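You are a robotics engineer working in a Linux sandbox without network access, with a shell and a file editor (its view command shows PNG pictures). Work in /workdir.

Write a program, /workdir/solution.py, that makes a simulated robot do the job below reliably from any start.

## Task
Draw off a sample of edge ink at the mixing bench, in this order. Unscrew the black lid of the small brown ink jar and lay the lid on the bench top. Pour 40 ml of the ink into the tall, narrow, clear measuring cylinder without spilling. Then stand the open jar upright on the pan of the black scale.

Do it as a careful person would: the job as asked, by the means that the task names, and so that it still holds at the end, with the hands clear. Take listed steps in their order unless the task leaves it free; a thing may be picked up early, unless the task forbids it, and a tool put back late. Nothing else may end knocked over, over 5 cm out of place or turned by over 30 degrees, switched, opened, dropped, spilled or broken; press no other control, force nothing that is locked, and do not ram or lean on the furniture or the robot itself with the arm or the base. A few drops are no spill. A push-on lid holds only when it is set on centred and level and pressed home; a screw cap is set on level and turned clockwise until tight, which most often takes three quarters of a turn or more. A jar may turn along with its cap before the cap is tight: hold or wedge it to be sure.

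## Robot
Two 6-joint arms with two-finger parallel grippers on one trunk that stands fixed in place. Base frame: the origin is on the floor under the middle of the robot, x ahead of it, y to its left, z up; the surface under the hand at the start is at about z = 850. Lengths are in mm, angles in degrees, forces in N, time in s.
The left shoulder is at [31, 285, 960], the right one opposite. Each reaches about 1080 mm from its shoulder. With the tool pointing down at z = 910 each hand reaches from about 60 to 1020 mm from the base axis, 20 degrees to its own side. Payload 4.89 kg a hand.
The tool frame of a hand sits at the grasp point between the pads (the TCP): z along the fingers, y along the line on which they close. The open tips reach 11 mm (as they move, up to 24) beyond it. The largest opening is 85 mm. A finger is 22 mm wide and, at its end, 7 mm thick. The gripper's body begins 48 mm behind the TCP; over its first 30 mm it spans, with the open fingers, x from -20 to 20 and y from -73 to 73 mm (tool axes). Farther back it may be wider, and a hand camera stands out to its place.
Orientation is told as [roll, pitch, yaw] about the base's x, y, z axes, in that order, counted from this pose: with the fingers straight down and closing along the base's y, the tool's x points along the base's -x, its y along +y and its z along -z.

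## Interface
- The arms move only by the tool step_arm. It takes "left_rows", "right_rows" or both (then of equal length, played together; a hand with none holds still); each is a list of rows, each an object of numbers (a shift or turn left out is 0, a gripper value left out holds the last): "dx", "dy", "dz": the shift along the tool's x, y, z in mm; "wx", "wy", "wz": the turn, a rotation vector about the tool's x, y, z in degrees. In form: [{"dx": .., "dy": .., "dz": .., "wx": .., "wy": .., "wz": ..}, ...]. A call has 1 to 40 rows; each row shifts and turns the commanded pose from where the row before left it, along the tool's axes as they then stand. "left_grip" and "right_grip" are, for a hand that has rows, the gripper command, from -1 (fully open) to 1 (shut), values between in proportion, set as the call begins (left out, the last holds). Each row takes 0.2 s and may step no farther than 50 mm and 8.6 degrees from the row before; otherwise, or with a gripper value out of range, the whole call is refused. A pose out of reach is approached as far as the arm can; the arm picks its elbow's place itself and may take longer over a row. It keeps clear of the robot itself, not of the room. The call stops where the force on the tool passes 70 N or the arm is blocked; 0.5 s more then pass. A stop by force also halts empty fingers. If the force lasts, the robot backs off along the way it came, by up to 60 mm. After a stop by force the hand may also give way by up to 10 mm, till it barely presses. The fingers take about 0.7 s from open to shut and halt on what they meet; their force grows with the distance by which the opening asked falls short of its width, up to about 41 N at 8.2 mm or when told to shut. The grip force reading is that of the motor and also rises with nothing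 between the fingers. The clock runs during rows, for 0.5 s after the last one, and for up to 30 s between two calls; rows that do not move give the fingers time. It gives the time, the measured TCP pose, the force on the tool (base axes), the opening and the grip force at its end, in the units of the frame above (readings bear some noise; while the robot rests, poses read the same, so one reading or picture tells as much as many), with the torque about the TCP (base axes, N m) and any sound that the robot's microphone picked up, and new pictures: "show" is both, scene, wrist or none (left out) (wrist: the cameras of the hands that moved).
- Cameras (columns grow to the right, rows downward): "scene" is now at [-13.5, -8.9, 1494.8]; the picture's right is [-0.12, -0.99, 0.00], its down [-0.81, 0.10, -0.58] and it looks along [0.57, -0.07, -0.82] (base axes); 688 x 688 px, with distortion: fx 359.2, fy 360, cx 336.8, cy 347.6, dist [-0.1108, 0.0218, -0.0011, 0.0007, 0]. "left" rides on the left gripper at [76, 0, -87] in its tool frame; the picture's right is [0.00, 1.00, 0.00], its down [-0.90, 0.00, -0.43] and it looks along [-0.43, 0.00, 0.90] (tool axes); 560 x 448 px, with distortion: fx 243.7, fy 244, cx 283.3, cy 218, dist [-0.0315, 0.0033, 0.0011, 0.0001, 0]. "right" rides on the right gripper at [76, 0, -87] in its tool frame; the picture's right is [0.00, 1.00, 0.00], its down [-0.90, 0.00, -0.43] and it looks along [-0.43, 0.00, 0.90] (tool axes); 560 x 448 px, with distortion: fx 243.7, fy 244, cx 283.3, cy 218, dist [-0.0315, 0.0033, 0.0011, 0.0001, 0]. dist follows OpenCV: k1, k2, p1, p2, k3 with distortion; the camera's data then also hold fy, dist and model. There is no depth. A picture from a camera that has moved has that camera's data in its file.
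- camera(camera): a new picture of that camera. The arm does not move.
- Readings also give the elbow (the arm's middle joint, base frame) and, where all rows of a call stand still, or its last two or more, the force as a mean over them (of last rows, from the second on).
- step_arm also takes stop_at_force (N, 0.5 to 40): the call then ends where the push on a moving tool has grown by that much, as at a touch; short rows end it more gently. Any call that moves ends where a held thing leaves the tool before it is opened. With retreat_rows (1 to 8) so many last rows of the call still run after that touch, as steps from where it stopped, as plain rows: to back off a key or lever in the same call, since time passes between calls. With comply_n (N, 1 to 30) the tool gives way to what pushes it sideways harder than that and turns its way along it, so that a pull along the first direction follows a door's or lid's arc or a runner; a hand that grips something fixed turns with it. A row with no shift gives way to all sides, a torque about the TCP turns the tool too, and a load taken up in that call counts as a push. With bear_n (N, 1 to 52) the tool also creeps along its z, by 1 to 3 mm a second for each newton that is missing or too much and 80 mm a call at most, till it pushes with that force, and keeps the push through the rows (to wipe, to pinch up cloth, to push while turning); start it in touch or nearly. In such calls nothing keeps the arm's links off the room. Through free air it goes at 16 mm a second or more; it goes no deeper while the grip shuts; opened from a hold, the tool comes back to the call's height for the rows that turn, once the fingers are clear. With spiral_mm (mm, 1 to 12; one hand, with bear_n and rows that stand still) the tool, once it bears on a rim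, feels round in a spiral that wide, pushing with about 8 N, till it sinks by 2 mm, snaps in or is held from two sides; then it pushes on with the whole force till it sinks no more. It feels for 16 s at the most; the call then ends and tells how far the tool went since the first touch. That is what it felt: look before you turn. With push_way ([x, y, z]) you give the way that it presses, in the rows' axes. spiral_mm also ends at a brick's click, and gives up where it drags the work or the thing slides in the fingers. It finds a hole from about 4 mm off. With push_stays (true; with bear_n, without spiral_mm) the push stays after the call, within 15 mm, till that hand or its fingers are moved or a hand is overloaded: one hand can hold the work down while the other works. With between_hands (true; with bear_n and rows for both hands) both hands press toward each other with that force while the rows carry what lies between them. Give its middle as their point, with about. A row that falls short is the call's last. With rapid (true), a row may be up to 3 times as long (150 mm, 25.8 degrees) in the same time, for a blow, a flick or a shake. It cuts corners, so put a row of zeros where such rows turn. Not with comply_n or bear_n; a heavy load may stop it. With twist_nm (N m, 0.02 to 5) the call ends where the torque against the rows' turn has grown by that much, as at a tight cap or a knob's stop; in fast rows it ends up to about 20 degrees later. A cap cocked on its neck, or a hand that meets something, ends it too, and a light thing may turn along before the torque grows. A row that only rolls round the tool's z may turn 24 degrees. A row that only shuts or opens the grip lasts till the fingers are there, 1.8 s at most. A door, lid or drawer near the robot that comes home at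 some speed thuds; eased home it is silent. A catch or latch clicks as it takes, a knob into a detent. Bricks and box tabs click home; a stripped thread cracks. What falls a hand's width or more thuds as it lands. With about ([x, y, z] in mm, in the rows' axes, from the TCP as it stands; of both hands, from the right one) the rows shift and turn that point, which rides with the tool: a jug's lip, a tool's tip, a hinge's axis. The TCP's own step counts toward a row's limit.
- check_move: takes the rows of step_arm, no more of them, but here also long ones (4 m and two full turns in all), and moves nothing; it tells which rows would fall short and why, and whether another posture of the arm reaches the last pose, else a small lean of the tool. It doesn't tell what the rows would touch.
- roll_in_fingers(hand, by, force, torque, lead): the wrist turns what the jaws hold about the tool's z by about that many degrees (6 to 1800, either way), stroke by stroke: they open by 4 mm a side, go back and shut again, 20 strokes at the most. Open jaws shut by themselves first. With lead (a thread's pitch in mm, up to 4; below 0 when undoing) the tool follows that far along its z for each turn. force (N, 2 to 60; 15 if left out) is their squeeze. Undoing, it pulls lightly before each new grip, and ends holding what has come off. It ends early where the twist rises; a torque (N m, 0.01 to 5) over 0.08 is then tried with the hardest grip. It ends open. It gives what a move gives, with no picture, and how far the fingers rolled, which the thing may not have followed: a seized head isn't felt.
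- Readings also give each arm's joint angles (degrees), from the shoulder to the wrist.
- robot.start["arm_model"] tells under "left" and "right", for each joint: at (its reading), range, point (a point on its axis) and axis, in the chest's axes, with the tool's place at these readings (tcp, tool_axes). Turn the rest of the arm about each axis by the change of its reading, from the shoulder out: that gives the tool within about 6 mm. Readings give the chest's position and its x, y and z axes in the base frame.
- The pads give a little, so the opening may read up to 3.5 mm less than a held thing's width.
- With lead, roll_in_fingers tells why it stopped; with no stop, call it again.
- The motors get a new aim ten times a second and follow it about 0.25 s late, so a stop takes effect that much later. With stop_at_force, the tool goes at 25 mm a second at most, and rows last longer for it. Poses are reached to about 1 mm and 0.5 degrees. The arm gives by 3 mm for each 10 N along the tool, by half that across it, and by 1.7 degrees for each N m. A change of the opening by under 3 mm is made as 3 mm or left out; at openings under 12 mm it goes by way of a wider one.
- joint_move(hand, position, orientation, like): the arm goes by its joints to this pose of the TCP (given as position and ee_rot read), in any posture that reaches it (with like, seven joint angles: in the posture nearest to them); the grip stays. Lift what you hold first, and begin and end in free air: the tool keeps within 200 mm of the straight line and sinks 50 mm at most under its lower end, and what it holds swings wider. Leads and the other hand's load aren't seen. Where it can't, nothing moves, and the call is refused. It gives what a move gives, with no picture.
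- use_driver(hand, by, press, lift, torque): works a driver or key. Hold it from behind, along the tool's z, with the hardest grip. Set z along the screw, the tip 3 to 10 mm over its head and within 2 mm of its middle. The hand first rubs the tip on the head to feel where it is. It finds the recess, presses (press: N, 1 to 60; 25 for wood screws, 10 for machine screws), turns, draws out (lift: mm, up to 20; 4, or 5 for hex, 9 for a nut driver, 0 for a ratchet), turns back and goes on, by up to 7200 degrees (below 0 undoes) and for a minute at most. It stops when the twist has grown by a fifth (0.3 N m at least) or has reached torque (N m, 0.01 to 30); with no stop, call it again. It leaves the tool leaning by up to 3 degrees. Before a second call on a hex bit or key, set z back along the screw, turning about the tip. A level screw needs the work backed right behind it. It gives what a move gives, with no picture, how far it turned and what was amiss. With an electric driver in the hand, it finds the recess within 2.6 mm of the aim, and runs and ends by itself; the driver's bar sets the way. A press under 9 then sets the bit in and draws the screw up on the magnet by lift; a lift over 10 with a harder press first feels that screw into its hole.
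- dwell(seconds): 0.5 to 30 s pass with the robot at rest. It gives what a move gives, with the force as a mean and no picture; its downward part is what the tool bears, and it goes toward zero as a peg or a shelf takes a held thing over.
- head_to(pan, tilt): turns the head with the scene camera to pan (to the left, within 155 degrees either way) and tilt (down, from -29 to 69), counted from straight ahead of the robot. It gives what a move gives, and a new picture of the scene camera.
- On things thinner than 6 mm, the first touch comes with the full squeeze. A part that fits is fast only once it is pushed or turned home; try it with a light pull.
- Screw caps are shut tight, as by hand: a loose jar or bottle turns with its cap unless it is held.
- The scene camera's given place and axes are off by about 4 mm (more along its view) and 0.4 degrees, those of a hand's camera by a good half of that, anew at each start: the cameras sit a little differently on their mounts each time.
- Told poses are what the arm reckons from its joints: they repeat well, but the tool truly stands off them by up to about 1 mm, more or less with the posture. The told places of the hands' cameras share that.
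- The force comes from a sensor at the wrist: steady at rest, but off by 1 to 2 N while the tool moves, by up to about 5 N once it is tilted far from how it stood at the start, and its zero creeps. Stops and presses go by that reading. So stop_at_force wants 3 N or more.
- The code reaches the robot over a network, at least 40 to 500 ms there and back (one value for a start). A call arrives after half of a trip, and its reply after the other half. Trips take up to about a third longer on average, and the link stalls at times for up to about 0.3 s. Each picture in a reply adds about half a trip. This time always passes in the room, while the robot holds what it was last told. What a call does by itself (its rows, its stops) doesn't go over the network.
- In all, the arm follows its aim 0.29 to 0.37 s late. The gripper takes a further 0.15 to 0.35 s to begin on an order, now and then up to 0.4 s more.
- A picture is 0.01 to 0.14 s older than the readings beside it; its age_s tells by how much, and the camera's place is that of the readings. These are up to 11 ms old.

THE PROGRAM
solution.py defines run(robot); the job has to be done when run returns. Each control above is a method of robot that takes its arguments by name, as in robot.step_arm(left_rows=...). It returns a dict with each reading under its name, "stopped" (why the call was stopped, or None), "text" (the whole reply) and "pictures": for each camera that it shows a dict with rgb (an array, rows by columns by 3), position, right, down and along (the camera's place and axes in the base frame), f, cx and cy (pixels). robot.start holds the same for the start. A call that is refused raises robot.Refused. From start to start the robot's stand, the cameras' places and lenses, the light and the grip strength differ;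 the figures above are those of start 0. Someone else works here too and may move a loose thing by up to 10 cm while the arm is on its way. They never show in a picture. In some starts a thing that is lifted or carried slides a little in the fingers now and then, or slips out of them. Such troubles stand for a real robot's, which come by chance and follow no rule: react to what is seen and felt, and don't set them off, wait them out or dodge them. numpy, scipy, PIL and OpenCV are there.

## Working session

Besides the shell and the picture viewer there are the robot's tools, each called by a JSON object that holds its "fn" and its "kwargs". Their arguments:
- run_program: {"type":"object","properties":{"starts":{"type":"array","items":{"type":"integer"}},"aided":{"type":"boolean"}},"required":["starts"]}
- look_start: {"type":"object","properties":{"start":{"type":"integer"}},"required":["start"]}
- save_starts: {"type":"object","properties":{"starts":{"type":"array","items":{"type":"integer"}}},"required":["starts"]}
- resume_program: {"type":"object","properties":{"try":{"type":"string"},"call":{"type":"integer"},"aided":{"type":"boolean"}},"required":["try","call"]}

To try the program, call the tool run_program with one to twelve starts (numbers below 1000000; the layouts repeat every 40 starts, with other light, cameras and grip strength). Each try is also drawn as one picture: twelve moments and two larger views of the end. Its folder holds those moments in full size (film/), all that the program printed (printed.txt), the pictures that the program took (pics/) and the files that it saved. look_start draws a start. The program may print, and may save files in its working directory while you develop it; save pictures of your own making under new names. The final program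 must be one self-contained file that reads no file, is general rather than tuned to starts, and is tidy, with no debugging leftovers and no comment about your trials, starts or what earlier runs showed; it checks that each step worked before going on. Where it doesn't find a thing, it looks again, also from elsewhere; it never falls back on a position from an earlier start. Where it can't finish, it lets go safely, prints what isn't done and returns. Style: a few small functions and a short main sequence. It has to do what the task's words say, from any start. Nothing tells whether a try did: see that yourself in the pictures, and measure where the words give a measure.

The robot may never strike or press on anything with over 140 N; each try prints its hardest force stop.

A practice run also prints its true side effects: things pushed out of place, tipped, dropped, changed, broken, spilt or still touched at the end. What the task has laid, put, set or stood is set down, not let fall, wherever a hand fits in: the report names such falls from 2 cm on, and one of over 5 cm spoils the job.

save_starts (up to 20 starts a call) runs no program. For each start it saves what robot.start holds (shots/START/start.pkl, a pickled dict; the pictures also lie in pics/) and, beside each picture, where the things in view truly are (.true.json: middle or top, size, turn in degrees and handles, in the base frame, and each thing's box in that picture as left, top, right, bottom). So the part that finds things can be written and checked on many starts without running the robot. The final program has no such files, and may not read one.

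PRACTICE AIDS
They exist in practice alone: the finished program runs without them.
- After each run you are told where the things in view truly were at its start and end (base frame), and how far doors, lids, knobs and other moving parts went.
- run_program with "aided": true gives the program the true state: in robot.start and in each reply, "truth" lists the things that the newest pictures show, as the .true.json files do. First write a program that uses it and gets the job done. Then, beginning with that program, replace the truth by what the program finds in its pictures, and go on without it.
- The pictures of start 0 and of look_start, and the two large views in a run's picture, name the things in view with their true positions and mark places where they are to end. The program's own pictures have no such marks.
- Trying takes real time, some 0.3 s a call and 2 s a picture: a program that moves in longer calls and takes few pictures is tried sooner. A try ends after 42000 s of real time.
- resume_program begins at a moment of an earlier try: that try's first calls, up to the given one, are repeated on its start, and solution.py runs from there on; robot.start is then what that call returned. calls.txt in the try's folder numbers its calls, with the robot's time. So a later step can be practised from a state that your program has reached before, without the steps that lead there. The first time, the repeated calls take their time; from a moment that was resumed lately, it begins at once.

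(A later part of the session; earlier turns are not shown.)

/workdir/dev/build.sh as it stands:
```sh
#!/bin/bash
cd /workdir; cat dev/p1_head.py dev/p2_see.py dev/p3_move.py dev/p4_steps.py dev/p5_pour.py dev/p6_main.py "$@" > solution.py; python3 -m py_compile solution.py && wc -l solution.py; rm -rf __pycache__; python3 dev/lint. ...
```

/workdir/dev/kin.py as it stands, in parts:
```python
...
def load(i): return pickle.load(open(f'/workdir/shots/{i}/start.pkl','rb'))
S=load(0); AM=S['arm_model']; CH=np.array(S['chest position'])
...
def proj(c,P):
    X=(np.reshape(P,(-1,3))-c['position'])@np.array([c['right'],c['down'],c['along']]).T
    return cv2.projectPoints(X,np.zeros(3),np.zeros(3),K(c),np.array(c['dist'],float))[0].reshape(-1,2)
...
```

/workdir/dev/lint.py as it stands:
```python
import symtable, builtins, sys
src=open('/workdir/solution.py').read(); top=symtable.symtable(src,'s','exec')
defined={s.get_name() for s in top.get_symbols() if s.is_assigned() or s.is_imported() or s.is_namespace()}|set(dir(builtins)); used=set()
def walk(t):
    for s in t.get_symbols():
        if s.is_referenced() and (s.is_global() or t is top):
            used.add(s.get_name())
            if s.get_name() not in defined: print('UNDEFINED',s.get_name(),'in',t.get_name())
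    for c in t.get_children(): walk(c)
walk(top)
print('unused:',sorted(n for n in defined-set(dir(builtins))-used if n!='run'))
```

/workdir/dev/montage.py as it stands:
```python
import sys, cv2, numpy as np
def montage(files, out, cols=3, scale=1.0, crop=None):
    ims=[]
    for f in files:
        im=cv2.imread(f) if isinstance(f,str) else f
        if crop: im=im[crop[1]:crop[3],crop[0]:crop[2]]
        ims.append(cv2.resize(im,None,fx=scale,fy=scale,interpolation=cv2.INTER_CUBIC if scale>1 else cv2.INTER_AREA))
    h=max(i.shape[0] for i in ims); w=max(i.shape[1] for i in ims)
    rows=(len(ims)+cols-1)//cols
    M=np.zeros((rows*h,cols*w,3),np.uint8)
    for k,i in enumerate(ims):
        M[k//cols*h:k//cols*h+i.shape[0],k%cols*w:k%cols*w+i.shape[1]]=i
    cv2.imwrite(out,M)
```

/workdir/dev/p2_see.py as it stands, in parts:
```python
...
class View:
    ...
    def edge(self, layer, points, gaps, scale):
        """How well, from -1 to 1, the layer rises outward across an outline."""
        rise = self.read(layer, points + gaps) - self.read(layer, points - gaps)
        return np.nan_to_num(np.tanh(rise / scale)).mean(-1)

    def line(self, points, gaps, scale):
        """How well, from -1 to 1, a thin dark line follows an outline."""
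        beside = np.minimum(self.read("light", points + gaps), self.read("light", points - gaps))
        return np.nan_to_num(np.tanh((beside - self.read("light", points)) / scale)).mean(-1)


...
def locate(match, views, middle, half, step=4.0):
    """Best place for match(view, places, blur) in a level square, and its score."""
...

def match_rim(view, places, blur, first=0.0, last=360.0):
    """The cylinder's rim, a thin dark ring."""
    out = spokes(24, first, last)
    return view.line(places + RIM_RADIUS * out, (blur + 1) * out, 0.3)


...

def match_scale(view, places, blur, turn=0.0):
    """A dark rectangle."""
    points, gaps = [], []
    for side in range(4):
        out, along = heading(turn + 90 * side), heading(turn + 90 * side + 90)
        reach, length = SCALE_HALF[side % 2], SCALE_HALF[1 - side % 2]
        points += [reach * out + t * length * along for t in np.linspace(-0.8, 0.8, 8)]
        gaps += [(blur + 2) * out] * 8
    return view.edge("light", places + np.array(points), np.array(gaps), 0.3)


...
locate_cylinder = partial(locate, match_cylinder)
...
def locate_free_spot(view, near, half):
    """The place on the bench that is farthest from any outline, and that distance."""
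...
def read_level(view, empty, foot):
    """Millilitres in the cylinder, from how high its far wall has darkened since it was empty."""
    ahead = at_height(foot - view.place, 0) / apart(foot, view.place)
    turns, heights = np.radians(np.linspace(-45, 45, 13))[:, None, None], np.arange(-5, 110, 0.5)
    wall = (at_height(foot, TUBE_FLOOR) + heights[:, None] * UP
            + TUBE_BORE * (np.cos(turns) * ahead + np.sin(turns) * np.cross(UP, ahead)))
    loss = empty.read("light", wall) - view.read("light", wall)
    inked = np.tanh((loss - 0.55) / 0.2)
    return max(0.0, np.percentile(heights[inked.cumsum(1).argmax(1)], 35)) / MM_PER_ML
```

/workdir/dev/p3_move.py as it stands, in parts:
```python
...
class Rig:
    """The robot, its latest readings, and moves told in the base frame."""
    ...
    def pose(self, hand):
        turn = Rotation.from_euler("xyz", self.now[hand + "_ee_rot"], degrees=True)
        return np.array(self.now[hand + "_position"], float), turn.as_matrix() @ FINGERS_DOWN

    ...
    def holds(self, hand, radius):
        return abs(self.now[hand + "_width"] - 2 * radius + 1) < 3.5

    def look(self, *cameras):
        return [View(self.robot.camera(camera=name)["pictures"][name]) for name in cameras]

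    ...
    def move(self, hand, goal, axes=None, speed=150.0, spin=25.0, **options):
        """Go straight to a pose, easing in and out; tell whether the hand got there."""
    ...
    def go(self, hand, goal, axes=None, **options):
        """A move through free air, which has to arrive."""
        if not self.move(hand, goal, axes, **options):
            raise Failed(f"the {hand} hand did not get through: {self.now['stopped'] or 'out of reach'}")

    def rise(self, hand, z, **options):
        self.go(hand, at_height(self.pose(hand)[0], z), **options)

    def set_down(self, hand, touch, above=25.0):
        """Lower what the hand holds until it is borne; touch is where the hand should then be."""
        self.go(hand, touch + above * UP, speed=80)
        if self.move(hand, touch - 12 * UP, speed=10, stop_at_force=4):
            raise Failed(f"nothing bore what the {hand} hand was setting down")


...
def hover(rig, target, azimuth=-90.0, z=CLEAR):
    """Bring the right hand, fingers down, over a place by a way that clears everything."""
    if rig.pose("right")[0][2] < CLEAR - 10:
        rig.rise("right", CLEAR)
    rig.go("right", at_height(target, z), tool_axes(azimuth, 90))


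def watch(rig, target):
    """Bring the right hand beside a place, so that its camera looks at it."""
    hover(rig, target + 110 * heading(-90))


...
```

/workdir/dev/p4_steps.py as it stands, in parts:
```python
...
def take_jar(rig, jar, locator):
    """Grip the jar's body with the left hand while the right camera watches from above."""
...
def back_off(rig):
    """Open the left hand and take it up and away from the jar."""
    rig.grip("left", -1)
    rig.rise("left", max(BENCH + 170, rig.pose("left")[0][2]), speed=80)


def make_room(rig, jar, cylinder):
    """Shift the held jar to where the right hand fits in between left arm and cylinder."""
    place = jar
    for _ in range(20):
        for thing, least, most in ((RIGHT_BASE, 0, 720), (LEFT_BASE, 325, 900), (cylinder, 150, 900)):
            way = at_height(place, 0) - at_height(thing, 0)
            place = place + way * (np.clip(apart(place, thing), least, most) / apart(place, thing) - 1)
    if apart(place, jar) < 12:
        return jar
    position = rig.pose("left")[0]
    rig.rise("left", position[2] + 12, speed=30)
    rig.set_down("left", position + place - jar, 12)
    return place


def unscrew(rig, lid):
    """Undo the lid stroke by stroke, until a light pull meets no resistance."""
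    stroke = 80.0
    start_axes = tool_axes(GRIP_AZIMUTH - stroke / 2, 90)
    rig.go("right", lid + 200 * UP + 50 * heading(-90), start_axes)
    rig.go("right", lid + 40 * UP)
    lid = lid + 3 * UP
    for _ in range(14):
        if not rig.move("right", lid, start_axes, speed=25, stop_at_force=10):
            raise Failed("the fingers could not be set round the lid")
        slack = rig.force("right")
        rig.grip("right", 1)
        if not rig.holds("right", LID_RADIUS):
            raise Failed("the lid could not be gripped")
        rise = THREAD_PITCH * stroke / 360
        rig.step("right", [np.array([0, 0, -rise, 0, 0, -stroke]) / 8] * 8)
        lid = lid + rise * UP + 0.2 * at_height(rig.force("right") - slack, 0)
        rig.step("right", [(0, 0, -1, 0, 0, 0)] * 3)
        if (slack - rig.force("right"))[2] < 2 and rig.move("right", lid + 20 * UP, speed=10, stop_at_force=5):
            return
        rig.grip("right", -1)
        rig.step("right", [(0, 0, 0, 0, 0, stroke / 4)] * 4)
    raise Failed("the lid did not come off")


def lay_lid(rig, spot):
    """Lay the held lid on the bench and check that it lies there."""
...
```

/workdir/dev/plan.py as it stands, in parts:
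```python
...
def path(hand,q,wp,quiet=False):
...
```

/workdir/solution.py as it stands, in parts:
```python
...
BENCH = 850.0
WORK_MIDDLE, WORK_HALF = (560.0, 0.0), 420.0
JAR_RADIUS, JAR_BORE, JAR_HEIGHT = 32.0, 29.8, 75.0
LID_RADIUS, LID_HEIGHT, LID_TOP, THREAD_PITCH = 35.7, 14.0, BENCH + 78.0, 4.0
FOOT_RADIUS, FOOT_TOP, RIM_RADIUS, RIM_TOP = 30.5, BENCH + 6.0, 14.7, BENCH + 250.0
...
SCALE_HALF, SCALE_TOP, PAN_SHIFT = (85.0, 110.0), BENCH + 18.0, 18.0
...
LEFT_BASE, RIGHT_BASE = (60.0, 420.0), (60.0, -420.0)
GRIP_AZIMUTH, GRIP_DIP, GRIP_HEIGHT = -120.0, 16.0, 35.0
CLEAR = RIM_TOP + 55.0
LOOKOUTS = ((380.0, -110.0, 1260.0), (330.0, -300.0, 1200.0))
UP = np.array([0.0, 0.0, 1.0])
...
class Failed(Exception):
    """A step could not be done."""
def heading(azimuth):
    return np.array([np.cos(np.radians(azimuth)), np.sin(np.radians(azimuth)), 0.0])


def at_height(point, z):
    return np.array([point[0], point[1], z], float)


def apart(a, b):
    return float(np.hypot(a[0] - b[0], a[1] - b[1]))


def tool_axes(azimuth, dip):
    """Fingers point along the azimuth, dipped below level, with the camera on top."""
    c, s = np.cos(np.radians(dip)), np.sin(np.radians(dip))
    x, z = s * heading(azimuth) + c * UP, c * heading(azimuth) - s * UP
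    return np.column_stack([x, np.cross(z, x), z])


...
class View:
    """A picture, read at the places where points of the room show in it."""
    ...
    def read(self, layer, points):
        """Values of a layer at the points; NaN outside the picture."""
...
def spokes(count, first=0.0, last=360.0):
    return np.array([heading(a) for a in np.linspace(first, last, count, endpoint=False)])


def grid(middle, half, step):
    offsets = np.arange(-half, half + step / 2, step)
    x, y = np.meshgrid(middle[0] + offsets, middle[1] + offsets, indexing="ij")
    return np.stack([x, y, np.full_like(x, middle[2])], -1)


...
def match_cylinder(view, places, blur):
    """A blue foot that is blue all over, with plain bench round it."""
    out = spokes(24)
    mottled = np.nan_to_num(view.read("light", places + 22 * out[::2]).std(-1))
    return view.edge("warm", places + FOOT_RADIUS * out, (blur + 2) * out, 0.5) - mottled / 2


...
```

View /workdir/dev/m.png

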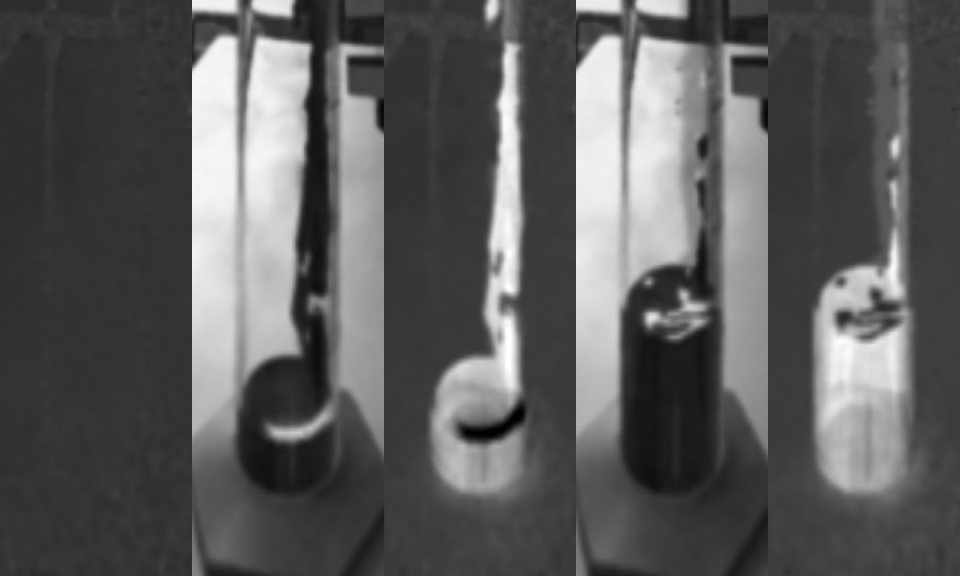

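```bash
cd /workdir && cat > dev/t5.py <<'E'
import sys,time,pickle,glob; sys.path.insert(0,'/workdir/dev'); sys.path.insert(0,'/workdir'); sys.dont_write_bytecode=True
import solution as S, numpy as np
from kin import load
off=[(0,0),(-50,50),(-50,0)]
def two(v,true,half=250):
    P=S.grid(true,half,4.).reshape(-1,1,3); s=S.match_cylinder(v,P,4.); d=np.hypot(*(P[:,0,:2]-true[:2]).T)
    return round(float(s[d<14].max()),2), round(float(s[d>30].max()),2)
for i in range(1,13):
    true=np.array([380+off[i%3][0],-20+off[i%3][1],856.]); out=[]
    for p in load(i)['pictures'].values(): out.append(two(S.View(p),true))
    for f in sorted(glob.glob(f'runs/012_start{i}/c*_right.pkl'))[-2:]+sorted(glob.glob(f'runs/012_start{i}/c*_scene.pkl'))[:1]:
        out.append(two(S.View(list(pickle.load(open(f,'rb'))[1]['pictures'].values())[0]),true))
    print(i,out)
v=S.View(pickle.load(open('runs/006_start0/r42a.pkl','rb'))['pictures']['right']); print(two(v,np.array([380,-20,856.]),130))
E
python3 dev/t5.py
```

```text
1 [(0.68, 0.46), (0.51, 0.23), (0.69, 0.43), (0.52, 0.52), (0.51, 0.52), (0.69, 0.47)]
2 [(0.68, 0.45), (0.48, 0.21), (0.65, 0.36), (0.55, 0.55), (0.54, 0.54), (0.69, 0.51)]
3 [(0.68, 0.5), (0.5, 0.36), (0.66, 0.48), (0.54, 0.52), (0.53, 0.52), (0.69, 0.53)]
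4 [(0.65, 0.43), (0.48, 0.22), (0.71, 0.39), (0.51, 0.58), (0.51, 0.56), (0.66, 0.46)]
5 [(0.66, 0.48), (0.48, 0.21), (0.68, 0.48), (0.51, 0.57), (0.5, 0.57), (0.68, 0.49)]
6 [(0.69, 0.45), (0.51, 0.38), (0.63, 0.39), (0.52, 0.57), (0.52, 0.57), (0.69, 0.46)]
7 [(0.65, 0.49), (0.44, 0.19), (0.68, 0.48), (0.52, 0.56), (0.52, 0.57), (0.68, 0.53)]
8 [(0.66, 0.44), (0.47, 0.2), (0.69, 0.4), (0.51, 0.53), (0.5, 0.56), (0.69, 0.5)]
9 [(0.7, 0.45), (0.5, 0.28), (0.62, 0.45), (0.51, 0.57), (0.5, 0.57), (0.71, 0.48)]
10 [(0.66, 0.44), (0.47, 0.21), (0.69, 0.45), (0.54, 0.59), (0.54, 0.58), (0.67, 0.47)]
11 [(0.69, 0.44), (0.45, 0.23), (0.61, 0.36), (0.54, 0.54), (0.53, 0.53), (0.69, 0.47)]
12 [(0.7, 0.49), (0.52, 0.33), (0.67, 0.49), (0.51, 0.56), (0.51, 0.56), (0.7, 0.52)]
(0.44, 0.1)
```

```bash
cd /workdir && cat > dev/t5.py <<'E'
import sys,time,pickle,glob; sys.path.insert(0,'/workdir/dev'); sys.path.insert(0,'/workdir'); sys.dont_write_bytecode=True
import solution as S, numpy as np
from kin import load
off=[(0,0),(-50,50),(-50,0)]
def mk(scale,w,bias):
    def m(view,places,blur):
        out=S.spokes(24)
        inside,outside=(view.read("warm",places+(S.FOOT_RADIUS+k*(blur+2))*out) for k in (-1,1))
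        mottled=np.nan_to_num(view.read("light",places+22*out[::2]).std(-1))
        return np.nan_to_num(np.tanh((outside-inside-bias)/scale)).mean(-1)-w[0]*mottled-w[1]*np.nan_to_num(outside.std(-1))
    return m
cases=[]
for i in range(1,13):
    true=np.array([380+off[i%3][0],-20+off[i%3][1],856.])
    ps=list(load(i)['pictures'].values())+[list(pickle.load(open(f,'rb'))[1]['pictures'].values())[0] for f in sorted(glob.glob(f'runs/012_start{i}/c*_right.pkl'))[-1:]]
    cases.append([(S.View(p),true) for p in ps])
side=S.View(pickle.load(open('runs/006_start0/r42a.pkl','rb'))['pictures']['right'])
def two(m,v,true,half=250):
    P=S.grid(true+(1.7,1.3,0),half,4.).reshape(-1,1,3); s=m(v,P,4.); d=np.hypot(*(P[:,0,:2]-true[:2]).T)
    return s[d<14].max(), s[d>30].max()
np.set_printoptions(precision=2)
for a in [(0.15,(.5,0),0),(0.15,(.5,1),0),(0.2,(.5,1),0),(0.1,(.5,1),0.1),(0.15,(0.5,1.5),0)]:
    m=mk(*a); R=np.array([[two(m,*c) for c in cs] for cs in cases])
    print(a,'true min',R[...,0].min(0),'false max',R[...,1].max(0),'side',np.array(two(m,side,np.array([380,-20,856.]),130)))
E
python3 dev/t5.py
```

```text
(0.15, (0.5, 0), 0) true min [0.92 0.66 0.89 0.84] false max [0.77 0.65 0.77 0.77] side [0.78 0.2 ]
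(0.15, (0.5, 1), 0) true min [0.88 0.59 0.85 0.82] false max [0.45 0.39 0.44 0.36] side [0.75 0.13]
(0.2, (0.5, 1), 0) true min [0.86 0.57 0.81 0.77] false max [0.38 0.32 0.38 0.32] side [0.7 0.1]
(0.1, (0.5, 1), 0.1) true min [0.86 0.4  0.8  0.78] false max [0.23 0.18 0.32 0.17] side [0.67 0.  ]
(0.15, (0.5, 1.5), 0) true min [0.86 0.56 0.83 0.81] false max [0.41 0.36 0.34 0.23] side [0.74 0.13]
```

```bash
cd /workdir && python3 - <<'E'
s=open('dev/p2_see.py').read()
a=s.index('def match_rim'); b=s.index('def match_scale')
s=s[:a]+'''def match_rim(view, places, blur):
    """The far side of the cylinder's rim, a thin dark arc."""
    out = spokes(24, GRIP_AZIMUTH - 60, GRIP_AZIMUTH + 65)
    return view.line(places + RIM_RADIUS * out, (blur + 1) * out, 0.3)


def match_cylinder(view, places, blur):
    """A foot that is blue all over, with plain bench round it."""
    out = spokes(24)
    mottled = (view.read("light", places + 22 * out).std(-1) / 2
               + view.read("warm", places + (FOOT_RADIUS + blur + 2) * out).std(-1))
    return view.edge("warm", places + FOOT_RADIUS * out, (blur + 2) * out, 0.2) - np.nan_to_num(mottled, nan=0.5)


'''+s[b:]
s=s.replace("np.linspace(-45, 45, 13)","np.linspace(-50, 50, 13)").replace("argmax(1)], 35)","argmax(1)], 25)")
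open('dev/p2_see.py','w').write(s)
s=open('dev/p4_steps.py').read()
a=s.index('    if apart(place, jar) < 12:'); b=s.index('def unscrew')
s=s[:a]+'''    rig.go("left", rig.pose("left")[0] + place - jar, speed=25)
    return place


'''+s[b:]
s=s.replace('Shift the held jar to where','Slide the held jar to where')
open('dev/p4_steps.py','w').write(s)
s=open('dev/p3_move.py').read()
s=s.replace('touch, above=25.0)','touch)').replace('touch + above * UP','touch + 25 * UP')
open('dev/p3_move.py','w').write(s)
E
cat > dev/p5_pour.py <<'E'


def lift_jar(rig, jar):
    """Lift the open jar clear, taking it anew if it slips out; tell how it sits in the hand."""
    for _ in range(3):
        position, axes = rig.pose("left")
        held = sight_jar(rig, np.r_[axes.T @ (at_height(jar, BENCH + JAR_HEIGHT) - position), GRIP_DIP])[0]
        if rig.move("left", at_height(position, CLEAR), speed=40) and rig.holds("left", JAR_RADIUS):
            return held
        back_off(rig)
        jar = take_jar(rig, at_height(jar, BENCH + JAR_HEIGHT), locate_open_jar)
    raise Failed("the jar kept slipping out of the fingers")


def sight_jar(rig, held):
    """See how the open jar now sits in the left hand; give that and the view."""
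    view = rig.look("left")[0]
    held, score = locate_mouth(view, *rig.pose("left"), held)
    if score < 0.6 or not rig.holds("left", JAR_RADIUS):
        raise Failed("the open jar is not in the hand")
    return held, view


# ---------------------------------------------------------------- pouring

def meet_at_cylinder(rig, foot):
    """Bring the jar behind the cylinder and the right camera low beside it; give foot and view."""
    sideways = tool_axes(127, 18)[:, [1, 0, 2]] * (-1, 1, 1)
    for _ in range(3):
        watch(rig, foot + 40 * heading(-90))
        foot = find(rig, "cylinder", locate_cylinder, foot, rig.look("right"))
        rig.go("right", at_height(foot + (45, -120, 0), CLEAR), sideways, right_grip=0.9)
        rig.go("right", at_height(foot + (45, -80, 0), BENCH + 180), speed=80)
        rig.go("left", at_height(foot - 90 * heading(GRIP_AZIMUTH), CLEAR), speed=50)
        view = rig.look("right")[0]
        seen, score = locate_cylinder([view], foot, 12.0)
        if score > 0.4:
            return seen, view
    raise Failed("the cylinder could not be kept in view")


def tip(rig, held, rim, tilt, ahead=2.0, spin=15.0):
    """Tilt the jar with its lip so far ahead of the rim's middle, and its wall clear of the rim."""
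    axes = tool_axes(GRIP_AZIMUTH, held[3] + tilt)
    lip = held[:3] + JAR_RADIUS * tool_axes(0, held[3])[0]
    slope = np.radians(max(tilt, 25))
    above = max(14, (7 + 17 * np.cos(slope)) / np.sin(slope))
    rig.go("left", rim + ahead * heading(GRIP_AZIMUTH) + above * UP - axes @ lip, axes, speed=40, spin=spin)
E
cat > dev/x1.py <<'E'

import pickle
np.set_printoptions(precision=1, suppress=True, linewidth=170)
def log(*a):
    with open('log.txt', 'a') as f: print(*a, file=f)
class Spy:
    def __init__(s, robot): s.r = robot; s.start = robot.start; s.Refused = robot.Refused; s.n = 0
    def __getattr__(s, k):
        def call(**a):
            r = getattr(s.r, k)(**a); s.n += 1
            if k == 'camera': pickle.dump((s.last, r), open(f'c{s.n:03d}_{a["camera"]}.pkl', 'wb'))
            elif k in ('step_arm', 'dwell'):
                s.last = {q: v for q, v in r.items() if q != 'pictures'}
                h = 'right' if 'right_rows' in a else 'left'
                snd = [l for l in r['text'].split('\n') if 'sound' in l]
                log('#', s.n, r['time_s'], k[0], h[0], r[h + '_position'], r[h + '_ee_rot'], 'F', r[h + '_wrist_force'], 'w', r[h + '_width'], (r['stopped'] or '')[:80], snd or '')
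            return r
        return call
    last = None
_find = find
def find(rig, name, locator, near, views, half=130.0):
    def loc(*a):
        p, s = locator(*a); log('  locate', name, p, round(s, 2)); return p, s
    return _find(rig, name, loc, near, views, half)
_locate_mouth = locate_mouth
def locate_mouth(*a):
    r = _locate_mouth(*a); log('  held', r[0], round(r[1], 2)); return r
E
cat > dev/x2.py <<'E'
def run(robot):
    rig = Rig(Spy(robot))
    try: body(rig, robot)
    except Failed as e:
        print('FAILED', e); rig.look('left', 'right', 'scene')
def pour(rig, held, foot, empty):
    rim = at_height(foot, RIM_TOP)
    held = sight_jar(rig, held)[0]
    tilt, L = 25.0, []
    def align(half):
        h, view = sight_jar(rig, held)
        r, s = locate(match_rim, [view], rim, half, 1.5); log('  rim', tilt, r, round(s, 2))
        return h, (r if s > 0.5 else rim)
    def read():
        v = read_level(rig.look('right')[0], empty, foot); L.append((rig.now['time_s'], v)); log('  LEVEL', rig.now['time_s'], round(tilt, 1), round(v, 1)); return v
    def wait(): rig.now = rig.robot.dwell(seconds=0.5)
    tip(rig, held, rim, tilt, -40)
    held, rim = align(12)
    tilt = 37.5
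    while tilt < 100:
        tilt += 7.5
        tip(rig, held, rim, tilt)
        last = rig.now['time_s']
        if read() > 1: break
        held, rim = align(4.5)
        wait()
        if read() > 1: break
    while tilt < 105:
        wait(); v = read(); t = L[-1][0]
        t0, v0 = [x for x in L if x[0] < t - 1.0][-1]
        rate = max(0, (v - v0) / (t - t0))
        if v + 1.5 * rate >= 40: break
        need = 43 - v - 2.5 * rate
        if t - last > 1.4 and need > 2:
            tilt += float(np.clip(0.7 * need / 2.7, 1, 5)); tip(rig, held, rim, tilt); last = rig.now['time_s']
            v = read()
    top = tilt
    tilt -= 15; tip(rig, held, rim, tilt, spin=25); read()
    for _ in range(3): wait(); read()
    tip(rig, held, rim, 25, -5, spin=20); rig.look('left'); tip(rig, held, rim, 0, -30, spin=20)
    wait(); print('level', round(read(), 1), 'cut at', round(v, 1), 'rate', round(rate, 1), 'tilt', top)
    return held
def body(rig, robot):
    views = [View(p) for p in robot.start["pictures"].values()]
    jar = find(rig, "jar", locate_lid, at_height(WORK_MIDDLE, LID_TOP), views, WORK_HALF)
    cyl = find(rig, "cylinder", locate_cylinder, at_height(WORK_MIDDLE, FOOT_TOP), views, WORK_HALF)
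    pan = find(rig, "scale", locate_pan, at_height(cyl + (400, -150, 0), SCALE_TOP), views, 200)
    spot, room = locate_free_spot(View(robot.start['pictures']['scene']), cyl + (20, -240, 0), 70)
    jar = take_jar(rig, jar, locate_lid)
    watch(rig, cyl)
    cyl = find(rig, "cylinder", locate_cylinder, cyl, rig.look('right'))
    jar = make_room(rig, jar, cyl)
    unscrew(rig, jar)
    lay_lid(rig, spot)
    held = lift_jar(rig, jar)
    foot, empty = meet_at_cylinder(rig, cyl); log('  foot', foot)
    held = pour(rig, held, foot, empty)
    rig.rise('left', CLEAR)
    hover(rig, LOOKOUTS[1], 180, LOOKOUTS[1][2])
    pan = find(rig, "scale", locate_pan, pan, rig.look('scene'))
    d = pan[:2] - LEFT_BASE; az = np.degrees(np.arctan2(d[1], d[0]) + np.arcsin(366 / np.linalg.norm(d))) - 88
    rig.go('left', at_height(pan + (-60, 130, 0), 1100), tool_axes(az, GRIP_DIP), speed=80)
    rig.go('left', at_height(pan, 990), speed=80)
    held = sight_jar(rig, held)[0]
    A = tool_axes(az, max(held[3], 15))
    touch = pan + JAR_HEIGHT * UP - A @ held[:3]
    rig.go('left', touch + 40 * UP, A, speed=80)
    rig.set_down('left', touch)
    back_off(rig)
    rig.go('left', at_height(pan + (-50, 150, 0), 1020))
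    v = rig.look('left', 'scene')
E
dev/build.sh dev/x1.py dev/x2.py
python3 - <<'E'
import sys,pickle; sys.path.insert(0,'/workdir'); sys.dont_write_bytecode=True
import solution as S, numpy as np, time, os
os.chdir('/tmp')
for t in (42,48,55,61,67,70):
    r=pickle.load(open(f'/workdir/runs/006_start0/l{t}.pkl','rb')); v=S.View(r['pictures']['left'])
    rig=S.Rig(type('R',(),{'start':r})); t0=time.time()
    print(t,S._locate_mouth(v,*rig.pose('left'),np.array([36,0,-13,16.])),S.locate(S.match_rim,[v],np.array([383,-16,1100.]),12,1.5),round(time.time()-t0,2))
E
```

```text
522 solution.py
unused: []
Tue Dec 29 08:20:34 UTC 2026
42 (array([ 40.8,  -0.4, -12.3,  15.2]), np.float64(1.1345255374908447)) (array([ 379.9,  -21.6, 1100. ]), np.float32(0.7298413)) 0.22
48 (array([ 40.7,  -0.2, -12. ,  15.4]), np.float64(1.1665632724761963)) (array([ 379.8,  -21.6, 1100. ]), np.float32(0.72992784)) 0.14
55 (array([ 40.5,  -0.3, -11.8,  15.4]), np.float64(1.1637673377990723)) (array([ 379.9,  -21.4, 1100. ]), np.float32(0.7605343)) 0.14
61 (array([ 40.8,  -0.1, -12.1,  15.4]), np.float64(1.1273975372314453)) (array([ 379.9,  -21.5, 1100. ]), np.float32(0.7865762)) 0.17
67 (array([ 40.4,  -0.4, -15. ,  18.5]), np.float64(0.8858611583709717)) (array([ 379.6,  -22. , 1100. ]), np.float32(0.78013086)) 0.17
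70 (array([ 40.8,  -0. , -11.7,  15.8]), np.float64(0.9364150762557983)) (array([ 379.6,  -22. , 1100. ]), np.float32(0.4885409)) 0.22
```

{"fn": "run_program", "kwargs": {"starts": [7,1,2,9,11,6]}}

```text
start 7: the program ran to its end; ended at 196 s after 106 calls; force stops 0; side effects: none; picture: runs/013_start7/film.png
truly, at the start (base frame, mm): edge ink jar middle [270.0, 230.0, 887.0], turned -90.0 degrees; measuring cylinder middle [330.0, 30.0, 975.0], turned 90.0 degrees; mixing scale pan top [740.0, -118.0, 868.0], turned 180.0 degrees; edge ink jar lid middle [270.0, 230.0, 921.0], turned -90.0 degrees
truly, at the end (base frame, mm): edge ink jar middle [735.0, -117.0, 905.0], turned -75.0 degrees; measuring cylinder middle [330.0, 30.0, 975.0], turned 90.0 degrees; mixing scale pan top [740.0, -118.0, 868.0], turned -180.0 degrees; mixing scale tare button middle [685.0, -14.0, 869.0], slid to -0.0 (shut 0.0, open 2.0); mixing scale middle [740.0, -100.0, 859.0], turned -180.0 degrees; cement can middle [500.0, -100.0, 915.0], turned -90.0 degrees; latex beaker middle [450.0, 130.0, 915.0], turned -90.0 degrees; mixing cup middle [400.0, -350.0, 895.0], turned -90.0 degrees; edge ink jar lid middle [420.0, -213.0, 857.0], turned 170.0 degrees; stirring stick middle [270.0, -500.0, 854.0], turned 98.0 degrees
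truly, parts that move: mixing scale tare button slides from 0 (shut) to 2 (open) mm: -0 at the start, -0 to -0 on the way, -0 at the end
level 18.1 cut at 25.6 rate 13.4 tilt 72.5

start 1: the program ran to its end; ended at 212 s after 116 calls; force stops 0; side effects: none; picture: runs/013_start1/film.png
truly, at the start (base frame, mm): edge ink jar middle [270.0, 230.0, 887.0], turned -90.0 degrees; measuring cylinder middle [330.0, 30.0, 975.0], turned 90.0 degrees; mixing scale pan top [740.0, -118.0, 868.0], turned 180.0 degrees; cement can middle [500.0, -100.0, 915.0], turned -90.0 degrees; edge ink jar lid middle [270.0, 230.0, 921.0], turned -90.0 degrees
truly, at the end (base frame, mm): edge ink jar middle [743.0, -111.0, 905.0], turned -71.0 degrees; measuring cylinder middle [330.0, 30.0, 975.0], turned 90.0 degrees; mixing scale pan top [740.0, -118.0, 868.0], turned 180.0 degrees; mixing scale tare button middle [685.0, -14.0, 869.0], slid to -0.0 (shut 0.0, open 2.0); mixing scale middle [740.0, -100.0, 859.0], turned 180.0 degrees; cement can middle [500.0, -100.0, 915.0], turned -90.0 degrees; latex beaker middle [450.0, 130.0, 915.0], turned -90.0 degrees; mixing cup middle [400.0, -350.0, 895.0], turned -90.0 degrees; edge ink jar lid middle [422.0, -211.0, 857.0], turned 172.0 degrees; stirring stick middle [270.0, -500.0, 854.0], turned 98.0 degrees
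truly, parts that move: mixing scale tare button slides from 0 (shut) to 2 (open) mm: -0 at the start, -0 to -0 on the way, -0 at the end
level 37.4 cut at 40.2 rate 1.5 tilt 79.2022697228384

start 2: the program ran to its end; ended at 178 s after 122 calls; force stops 0; side effects: none; picture: runs/013_start2/film.png
truly, at the start (base frame, mm): edge ink jar middle [270.0, 180.0, 887.0], turned -90.0 degrees; measuring cylinder middle [330.0, -20.0, 975.0], turned 90.0 degrees; mixing scale pan top [740.0, -168.0, 868.0], turned 180.0 degrees; edge ink jar lid middle [270.0, 180.0, 921.0], turned -90.0 degrees; cement can middle [500.0, -150.0, 915.0], turned -90.0 degrees; latex beaker middle [450.0, 80.0, 915.0], turned -90.0 degrees
truly, at the end (base frame, mm): edge ink jar middle [749.0, -174.0, 905.0], turned -79.0 degrees; measuring cylinder middle [330.0, -20.0, 975.0], turned 90.0 degrees; mixing scale pan top [740.0, -168.0, 868.0], turned -180.0 degrees; mixing scale tare button middle [685.0, -64.0, 869.0], slid to -0.0 (shut 0.0, open 2.0); mixing scale middle [740.0, -150.0, 859.0], turned -180.0 degrees; cement can middle [500.0, -150.0, 915.0], turned -90.0 degrees; latex beaker middle [450.0, 80.0, 915.0], turned -90.0 degrees; mixing cup middle [400.0, -400.0, 895.0], turned -90.0 degrees; edge ink jar lid middle [421.0, -269.0, 857.0], turned 170.0 degrees; stirring stick middle [270.0, -550.0, 854.0], turned 98.0 degrees
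truly, parts that move: mixing scale tare button slides from 0 (shut) to 2 (open) mm: -0 at the start, -0 to -0 on the way, -0 at the end
level 32.2 cut at 39.7 rate 10.3 tilt 71.30413651199088

start 9: the program ran to its end; ended at 190 s after 118 calls; force stops 0; side effects: none; picture: runs/013_start9/film.png
truly, at the start (base frame, mm): edge ink jar middle [320.0, 180.0, 887.0], turned -90.0 degrees; measuring cylinder middle [380.0, -20.0, 975.0], turned 90.0 degrees; mixing scale pan top [790.0, -168.0, 868.0], turned -180.0 degrees; edge ink jar lid middle [320.0, 180.0, 921.0], turned -90.0 degrees; latex beaker middle [500.0, 80.0, 915.0], turned -90.0 degrees
truly, at the end (base frame, mm): edge ink jar middle [802.0, -165.0, 905.0], turned -74.0 degrees; measuring cylinder middle [380.0, -20.0, 975.0], turned 90.0 degrees; mixing scale pan top [790.0, -168.0, 868.0], turned -180.0 degrees; mixing scale tare button middle [735.0, -64.0, 869.0], slid to -0.0 (shut 0.0, open 2.0); mixing scale middle [790.0, -150.0, 859.0], turned -180.0 degrees; cement can middle [550.0, -150.0, 915.0], turned -90.0 degrees; latex beaker middle [500.0, 80.0, 915.0], turned -90.0 degrees; mixing cup middle [450.0, -400.0, 895.0], turned -90.0 degrees; edge ink jar lid middle [470.0, -265.0, 857.0], turned 171.0 degrees; stirring stick middle [320.0, -550.0, 854.0], turned 98.0 degrees
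truly, parts that move: mixing scale tare button slides from 0 (shut) to 2 (open) mm: -0 at the start, -0 to -0 on the way, -0 at the end
level 43.4 cut at 46.0 rate 2.5 tilt 74.43231162196676

start 11: the program ran to its end; ended at 209 s after 116 calls; force stops 0; side effects: none; picture: runs/013_start11/film.png
truly, at the start (base frame, mm): edge ink jar middle [270.0, 180.0, 887.0], turned -90.0 degrees; measuring cylinder middle [330.0, -20.0, 975.0], turned 90.0 degrees; mixing scale pan top [740.0, -168.0, 868.0], turned -180.0 degrees; edge ink jar lid middle [270.0, 180.0, 921.0], turned -90.0 degrees; latex beaker middle [450.0, 80.0, 915.0], turned -90.0 degrees; cement can middle [500.0, -150.0, 915.0], turned -90.0 degrees
truly, at the end (base frame, mm): edge ink jar middle [761.0, -167.0, 905.0], turned -53.0 degrees; measuring cylinder middle [330.0, -20.0, 975.0], turned 90.0 degrees; mixing scale pan top [740.0, -168.0, 868.0], turned -180.0 degrees; mixing scale tare button middle [685.0, -64.0, 869.0], slid to -0.0 (shut 0.0, open 2.0); mixing scale middle [740.0, -150.0, 859.0], turned -180.0 degrees; cement can middle [500.0, -150.0, 915.0], turned -90.0 degrees; latex beaker middle [450.0, 80.0, 915.0], turned -90.0 degrees; mixing cup middle [400.0, -400.0, 895.0], turned -90.0 degrees; edge ink jar lid middle [425.0, -259.0, 857.0], turned 169.0 degrees; stirring stick middle [270.0, -550.0, 854.0], turned 98.0 degrees
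truly, parts that move: mixing scale tare button slides from 0 (shut) to 2 (open) mm: -0 at the start, -0 to -0 on the way, -0 at the end
level 23.0 cut at 29.6 rate 9.6 tilt 67.5

start 6: the program ran to its end; ended at 201 s after 110 calls; force stops 0; side effects: none; picture: runs/013_start6/film.png
truly, at the start (base frame, mm): edge ink jar middle [320.0, 180.0, 887.0], turned -90.0 degrees; measuring cylinder middle [380.0, -20.0, 975.0], turned 90.0 degrees; mixing scale pan top [790.0, -168.0, 868.0], turned 180.0 degrees; edge ink jar lid middle [320.0, 180.0, 921.0], turned -90.0 degrees; cement can middle [550.0, -150.0, 915.0], turned -90.0 degrees
truly, at the end (base frame, mm): edge ink jar middle [800.0, -165.0, 905.0], turned -73.0 degrees; measuring cylinder middle [380.0, -20.0, 975.0], turned 90.0 degrees; mixing scale pan top [790.0, -168.0, 868.0], turned -180.0 degrees; mixing scale tare button middle [735.0, -64.0, 869.0], slid to -0.0 (shut 0.0, open 2.0); mixing scale middle [790.0, -150.0, 859.0], turned -180.0 degrees; cement can middle [550.0, -150.0, 915.0], turned -90.0 degrees; latex beaker middle [500.0, 80.0, 915.0], turned -90.0 degrees; mixing cup middle [450.0, -400.0, 895.0], turned -90.0 degrees; edge ink jar lid middle [469.0, -267.0, 857.0], turned 171.0 degrees; stirring stick middle [320.0, -550.0, 854.0], turned 98.0 degrees
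truly, parts that move: mixing scale tare button slides from 0 (shut) to 2 (open) mm: -0 at the start, -0 to -0 on the way, -0 at the end
level 42.0 cut at 43.1 rate 3.0 tilt 66.13970275210978
```

```bash
cd /workdir; for i in 7 1 2 9 11 6; do echo "== $i"; grep "LEVEL" runs/013_start$i/log.txt | awk '{printf "%s/%s/%s ", $2,$3,$4}'; echo; grep "rim\|held\|foot" runs/013_start$i/log.txt | tr -s ' ' | sed 's/ 1100. //;s/held/h/' | tr '\n' ';'; echo; done
python3 - <<'E'
import sys,glob; sys.path.insert(0,'dev')
from montage import *
from kin import *
A=[]
for i in (7,1,2,9,11,6):
    fs=sorted(glob.glob(f'runs/013_start{i}/c*_left.pkl'))
    c=pickle.load(open(fs[-1],'rb'))[1]['pictures']['left']; A.append(c['rgb'][170:390,120:340,::-1].copy())
montage(A,'dev/m.png',6,1)
E
```

```text
== 7
132.7/45.0/0.0 134.9/45.0/0.0 136.8/52.5/0.0 139.1/52.5/0.0 141.1/60.0/0.0 143.3/60.0/0.0 145.2/67.5/3.7 146.9/67.5/0.0 148.8/72.5/2.9 150.5/72.5/25.6 152.4/57.5/18.4 154.1/57.5/18.1 155.8/57.5/18.4 157.4/57.5/17.8 164.6/57.5/18.1 
 h [ 35. -1.2 -11. 16.7] 0.94; foot [331.7 27. 856. ]; h [ 28.9 -1.4 -14.7 19.9] 1.03; h [ 29.3 -1.6 -14.2 19.4] 1.07; rim 25.0 [ 332.8 29.7] 0.59; h [ 29.4 -1.2 -14.4 20.4] 1.19; rim 45.0 [ 332.4 29.5] 0.64; h [ 29.5 -1.3 -14.8 20.6] 1.14; rim 52.5 [ 332.4 29.4] 0.66; h [ 29.6 -1.5 -15. 20.7] 1.13; rim 60.0 [ 332.5 29.2] 0.5; h [ 28.4 -0.8 -14.6 20. ] 1.08;
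== 1
135.7/45.0/0.0 138.4/45.0/0.0 140.5/52.5/0.0 143.1/52.5/0.0 145.2/60.0/0.0 147.7/60.0/0.0 149.7/67.5/5.2 151.6/67.5/13.2 153.5/72.5/19.0 155.4/72.5/30.2 157.2/72.5/26.1 159.1/76.8/37.1 161.0/76.8/33.9 162.7/79.2/37.4 164.6/79.2/40.2 166.6/64.2/41.7 168.5/64.2/37.4 170.3/64.2/37.4 172.2/64.2/37.4 180.0/64.2/37.4 
 h [ 38. 0.2 -11.3 16.6] 0.91; foot [331. 23.3 856. ]; h [ 38. 0.4 -11.1 16.3] 0.98; h [ 38.7 0.2 -11.1 16.6] 1.0; rim 25.0 [ 326.6 29.7] 0.08; h [ 38.8 0.4 -11.5 16.4] 1.13; rim 45.0 [ 331. 26.6] 0.11; h [ 38.8 0.2 -10.9 16.7] 1.11; rim 52.5 [ 329.6 27.3] 0.42; h [ 38.8 0.3 -11. 17.1] 1.04; rim 60.0 [ 330. 26.5] 0.82; h [ 38.1 0.2 -11.2 16.5] 0.98;
== 2
118.0/45.0/0.0 119.5/45.0/0.0 120.9/52.5/0.0 122.4/52.5/0.0 123.8/60.0/0.0 125.3/60.0/3.4 126.5/60.0/4.6 127.7/65.0/0.0 128.9/65.0/15.5 130.1/65.0/20.1 131.3/68.4/19.3 132.5/68.4/27.9 133.7/68.4/30.5 134.8/70.3/33.0 136.0/70.3/35.3 137.2/70.3/37.1 138.2/71.3/27.3 139.4/71.3/39.7 140.8/56.3/41.4 142.0/56.3/32.2 143.2/56.3/32.5 144.4/56.3/32.2 150.2/56.3/32.2 
 h [ 33.8 1.3 -12.5 16.3] 0.93; foot [334. -26. 856.]; h [ 32.4 1.2 -14.3 17.6] 0.96; h [ 32.1 1.3 -14. 17.3] 1.06; rim 25.0 [ 331.6 -16.3] 0.24; h [ 32.4 1.2 -13.5 17.7] 1.11; rim 45.0 [ 328.1 -28.3] -0.07; h [ 32.1 1.1 -13.8 18.2] 1.09; rim 52.5 [ 332.6 -30.6] -0.05; h [ 32. 1.5 -13.6 18.8] 0.96; rim 60.0 [ 328.9 -24.8] 0.04; h [ 19.7 1.3 -16.6 22.5] 1.02;
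== 9
126.1/45.0/0.0 127.8/45.0/0.0 129.5/52.5/0.0 131.3/52.5/0.0 132.9/60.0/0.0 134.6/60.0/6.0 136.0/60.0/9.5 137.5/65.0/12.6 138.8/65.0/21.0 140.2/65.0/25.3 141.4/67.6/28.2 142.8/67.6/21.3 144.2/72.6/37.1 145.6/72.6/35.9 146.8/74.4/42.5 148.2/74.4/46.0 150.0/59.4/47.7 151.4/59.4/43.4 152.9/59.4/43.1 154.2/59.4/43.4 160.6/59.4/43.4 
 h [ 36.9 1. -12.5 16.7] 0.96; foot [380. -21.7 856. ]; h [ 36.6 1.2 -12.1 16.7] 1.03; h [ 37.9 1. -12.8 15.7] 1.01; rim 25.0 [ 379.2 -21.4] 0.44; h [ 37.3 1.1 -12.6 16. ] 1.13; rim 45.0 [ 380.6 -22.] 0.52; h [ 37.9 1.3 -12.5 16.4] 1.11; rim 52.5 [ 379. -20.9] 0.67; h [ 37.7 0.7 -12.2 16.9] 0.93; rim 60.0 [ 378.9 -21.4] 0.77; h [ 36.6 1.3 -11.9 16.7] 0.97;
== 11
153.0/45.0/0.0 155.1/45.0/0.0 156.9/52.5/0.0 158.9/52.5/0.0 160.7/60.0/0.0 162.7/60.0/0.0 164.6/67.5/15.2 166.1/67.5/29.6 167.9/52.5/24.4 169.5/52.5/32.5 171.1/52.5/32.5 172.6/52.5/32.5 179.0/52.5/23.0 
 h [ 36.6 2.1 -17.3 16.8] 0.9;# 47 105.4 s l [269.4, 173.7, 1064.7] [0.1, 74.1, 60.1] F [-4.8, -1.1, 0.5] w 12.3 stopped in row 21 (left hand): the h thing left the tool; the commanded pose ; h [ 38.3 2. -11.8 16.5] 0.87; foot [332.3 -28. 856. ]; h [ 38.4 1.9 -11.6 16.7] 0.9; h [ 38.7 1.9 -11.6 16. ] 0.92; rim 25.0 [ 327.3 -19.9] 0.12; h [ 38.1 2.4 -11.7 15.7] 1.01; rim 45.0 [ 330.5 -30.9] -0.05; h [ 38.6 2.1 -10.5 16.2] 1.02; rim 52.5 [ 330.2 -31.] -0.08; h [37.8 2.2 -8.7 16.8] 0.89; rim 60.0 [ 331.8 -33.2] -0.03; h [ 35.4 1.5 -12.3 17.8] 0.93;
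== 6
135.6/45.0/0.0 138.0/45.0/0.0 139.9/52.5/0.0 142.2/52.5/0.0 144.1/60.0/0.0 146.5/60.0/14.9 148.1/60.0/18.4 150.1/65.0/29.3 151.8/65.0/33.0 153.4/66.1/37.6 155.2/66.1/43.1 157.1/51.1/45.7 158.8/51.1/44.3 160.5/51.1/42.0 162.2/51.1/41.7 169.1/51.1/42.0 
 h [ 35.1 -0.1 -14.6 16.7] 0.99; foot [379.3 -23.3 856. ]; h [ 34.9 -0.5 -14.2 16.7] 1.07; h [ 35.4 -0.2 -14.4 15.9] 1.07; rim 25.0 [ 382.2 -17.3] 0.58; h [ 34.7 -0.3 -13.4 16.5] 1.21; rim 45.0 [ 383.1 -19.2] 0.7; h [ 34.8 -0.2 -13.4 17. ] 1.15; rim 52.5 [ 382.8 -19.6] 0.63; h [ 34.9 -0.3 -12.7 21. ] 0.84; rim 60.0 [ 382.6 -19.6] 0.65; h [ 34.8 -0.4 -13.8 16.7] 1.05;
```

View /workdir/dev/m.png

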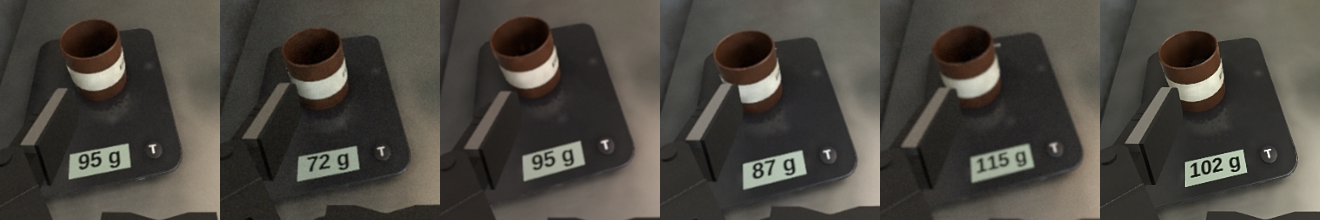

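```bash
cd /workdir
cat > dev/strip.py <<'E'
import sys,glob,pickle,re; sys.path.insert(0,'/workdir/dev'); sys.path.insert(0,'/workdir'); sys.dont_write_bytecode=True
import solution as S, numpy as np, cv2
from kin import proj
from montage import montage
off=[(0,0),(-50,50),(-50,0)]
def pics(run,cam='right'):
    out=[]
    for f in sorted(glob.glob(f'/workdir/runs/{run}/c*_{cam}.pkl')):
        r,c=pickle.load(open(f,'rb')); c=c['pictures'][cam]
        if cam!='right' or c['position'][2]<1100: out.append((r,c))
    return out
def true(run):
    i=int(run.split('start')[1]); return np.array([380+off[i%40%3][0],-20+off[i%40%3][1],856.])
def strip(c,foot,top=270,step=0.5,w=24):
    pl=np.array(c['position']); ahead=S.at_height(foot-pl,0)/S.apart(foot,pl)
    P=S.at_height(foot,862)+13.5*ahead+np.arange(top,-45,-step)[:,None,None]*S.UP+np.arange(w,-w,-step)[:,None]*np.cross(S.UP,ahead)
    uv=proj(c,P).reshape(*P.shape[:2],2).astype(np.float32)
    return cv2.remap(np.ascontiguousarray(c['rgb'][...,::-1]),uv[...,0],uv[...,1],cv2.INTER_CUBIC)
if __name__=='__main__':
    run=sys.argv[1]; a=int(sys.argv[2]); ps=pics(run)[a:]
    montage([strip(c,true(run)) for r,c in ps],'/workdir/dev/m.png',len(ps),1)
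E
python3 dev/strip.py 013_start1 7
```

```text
(no output)
```

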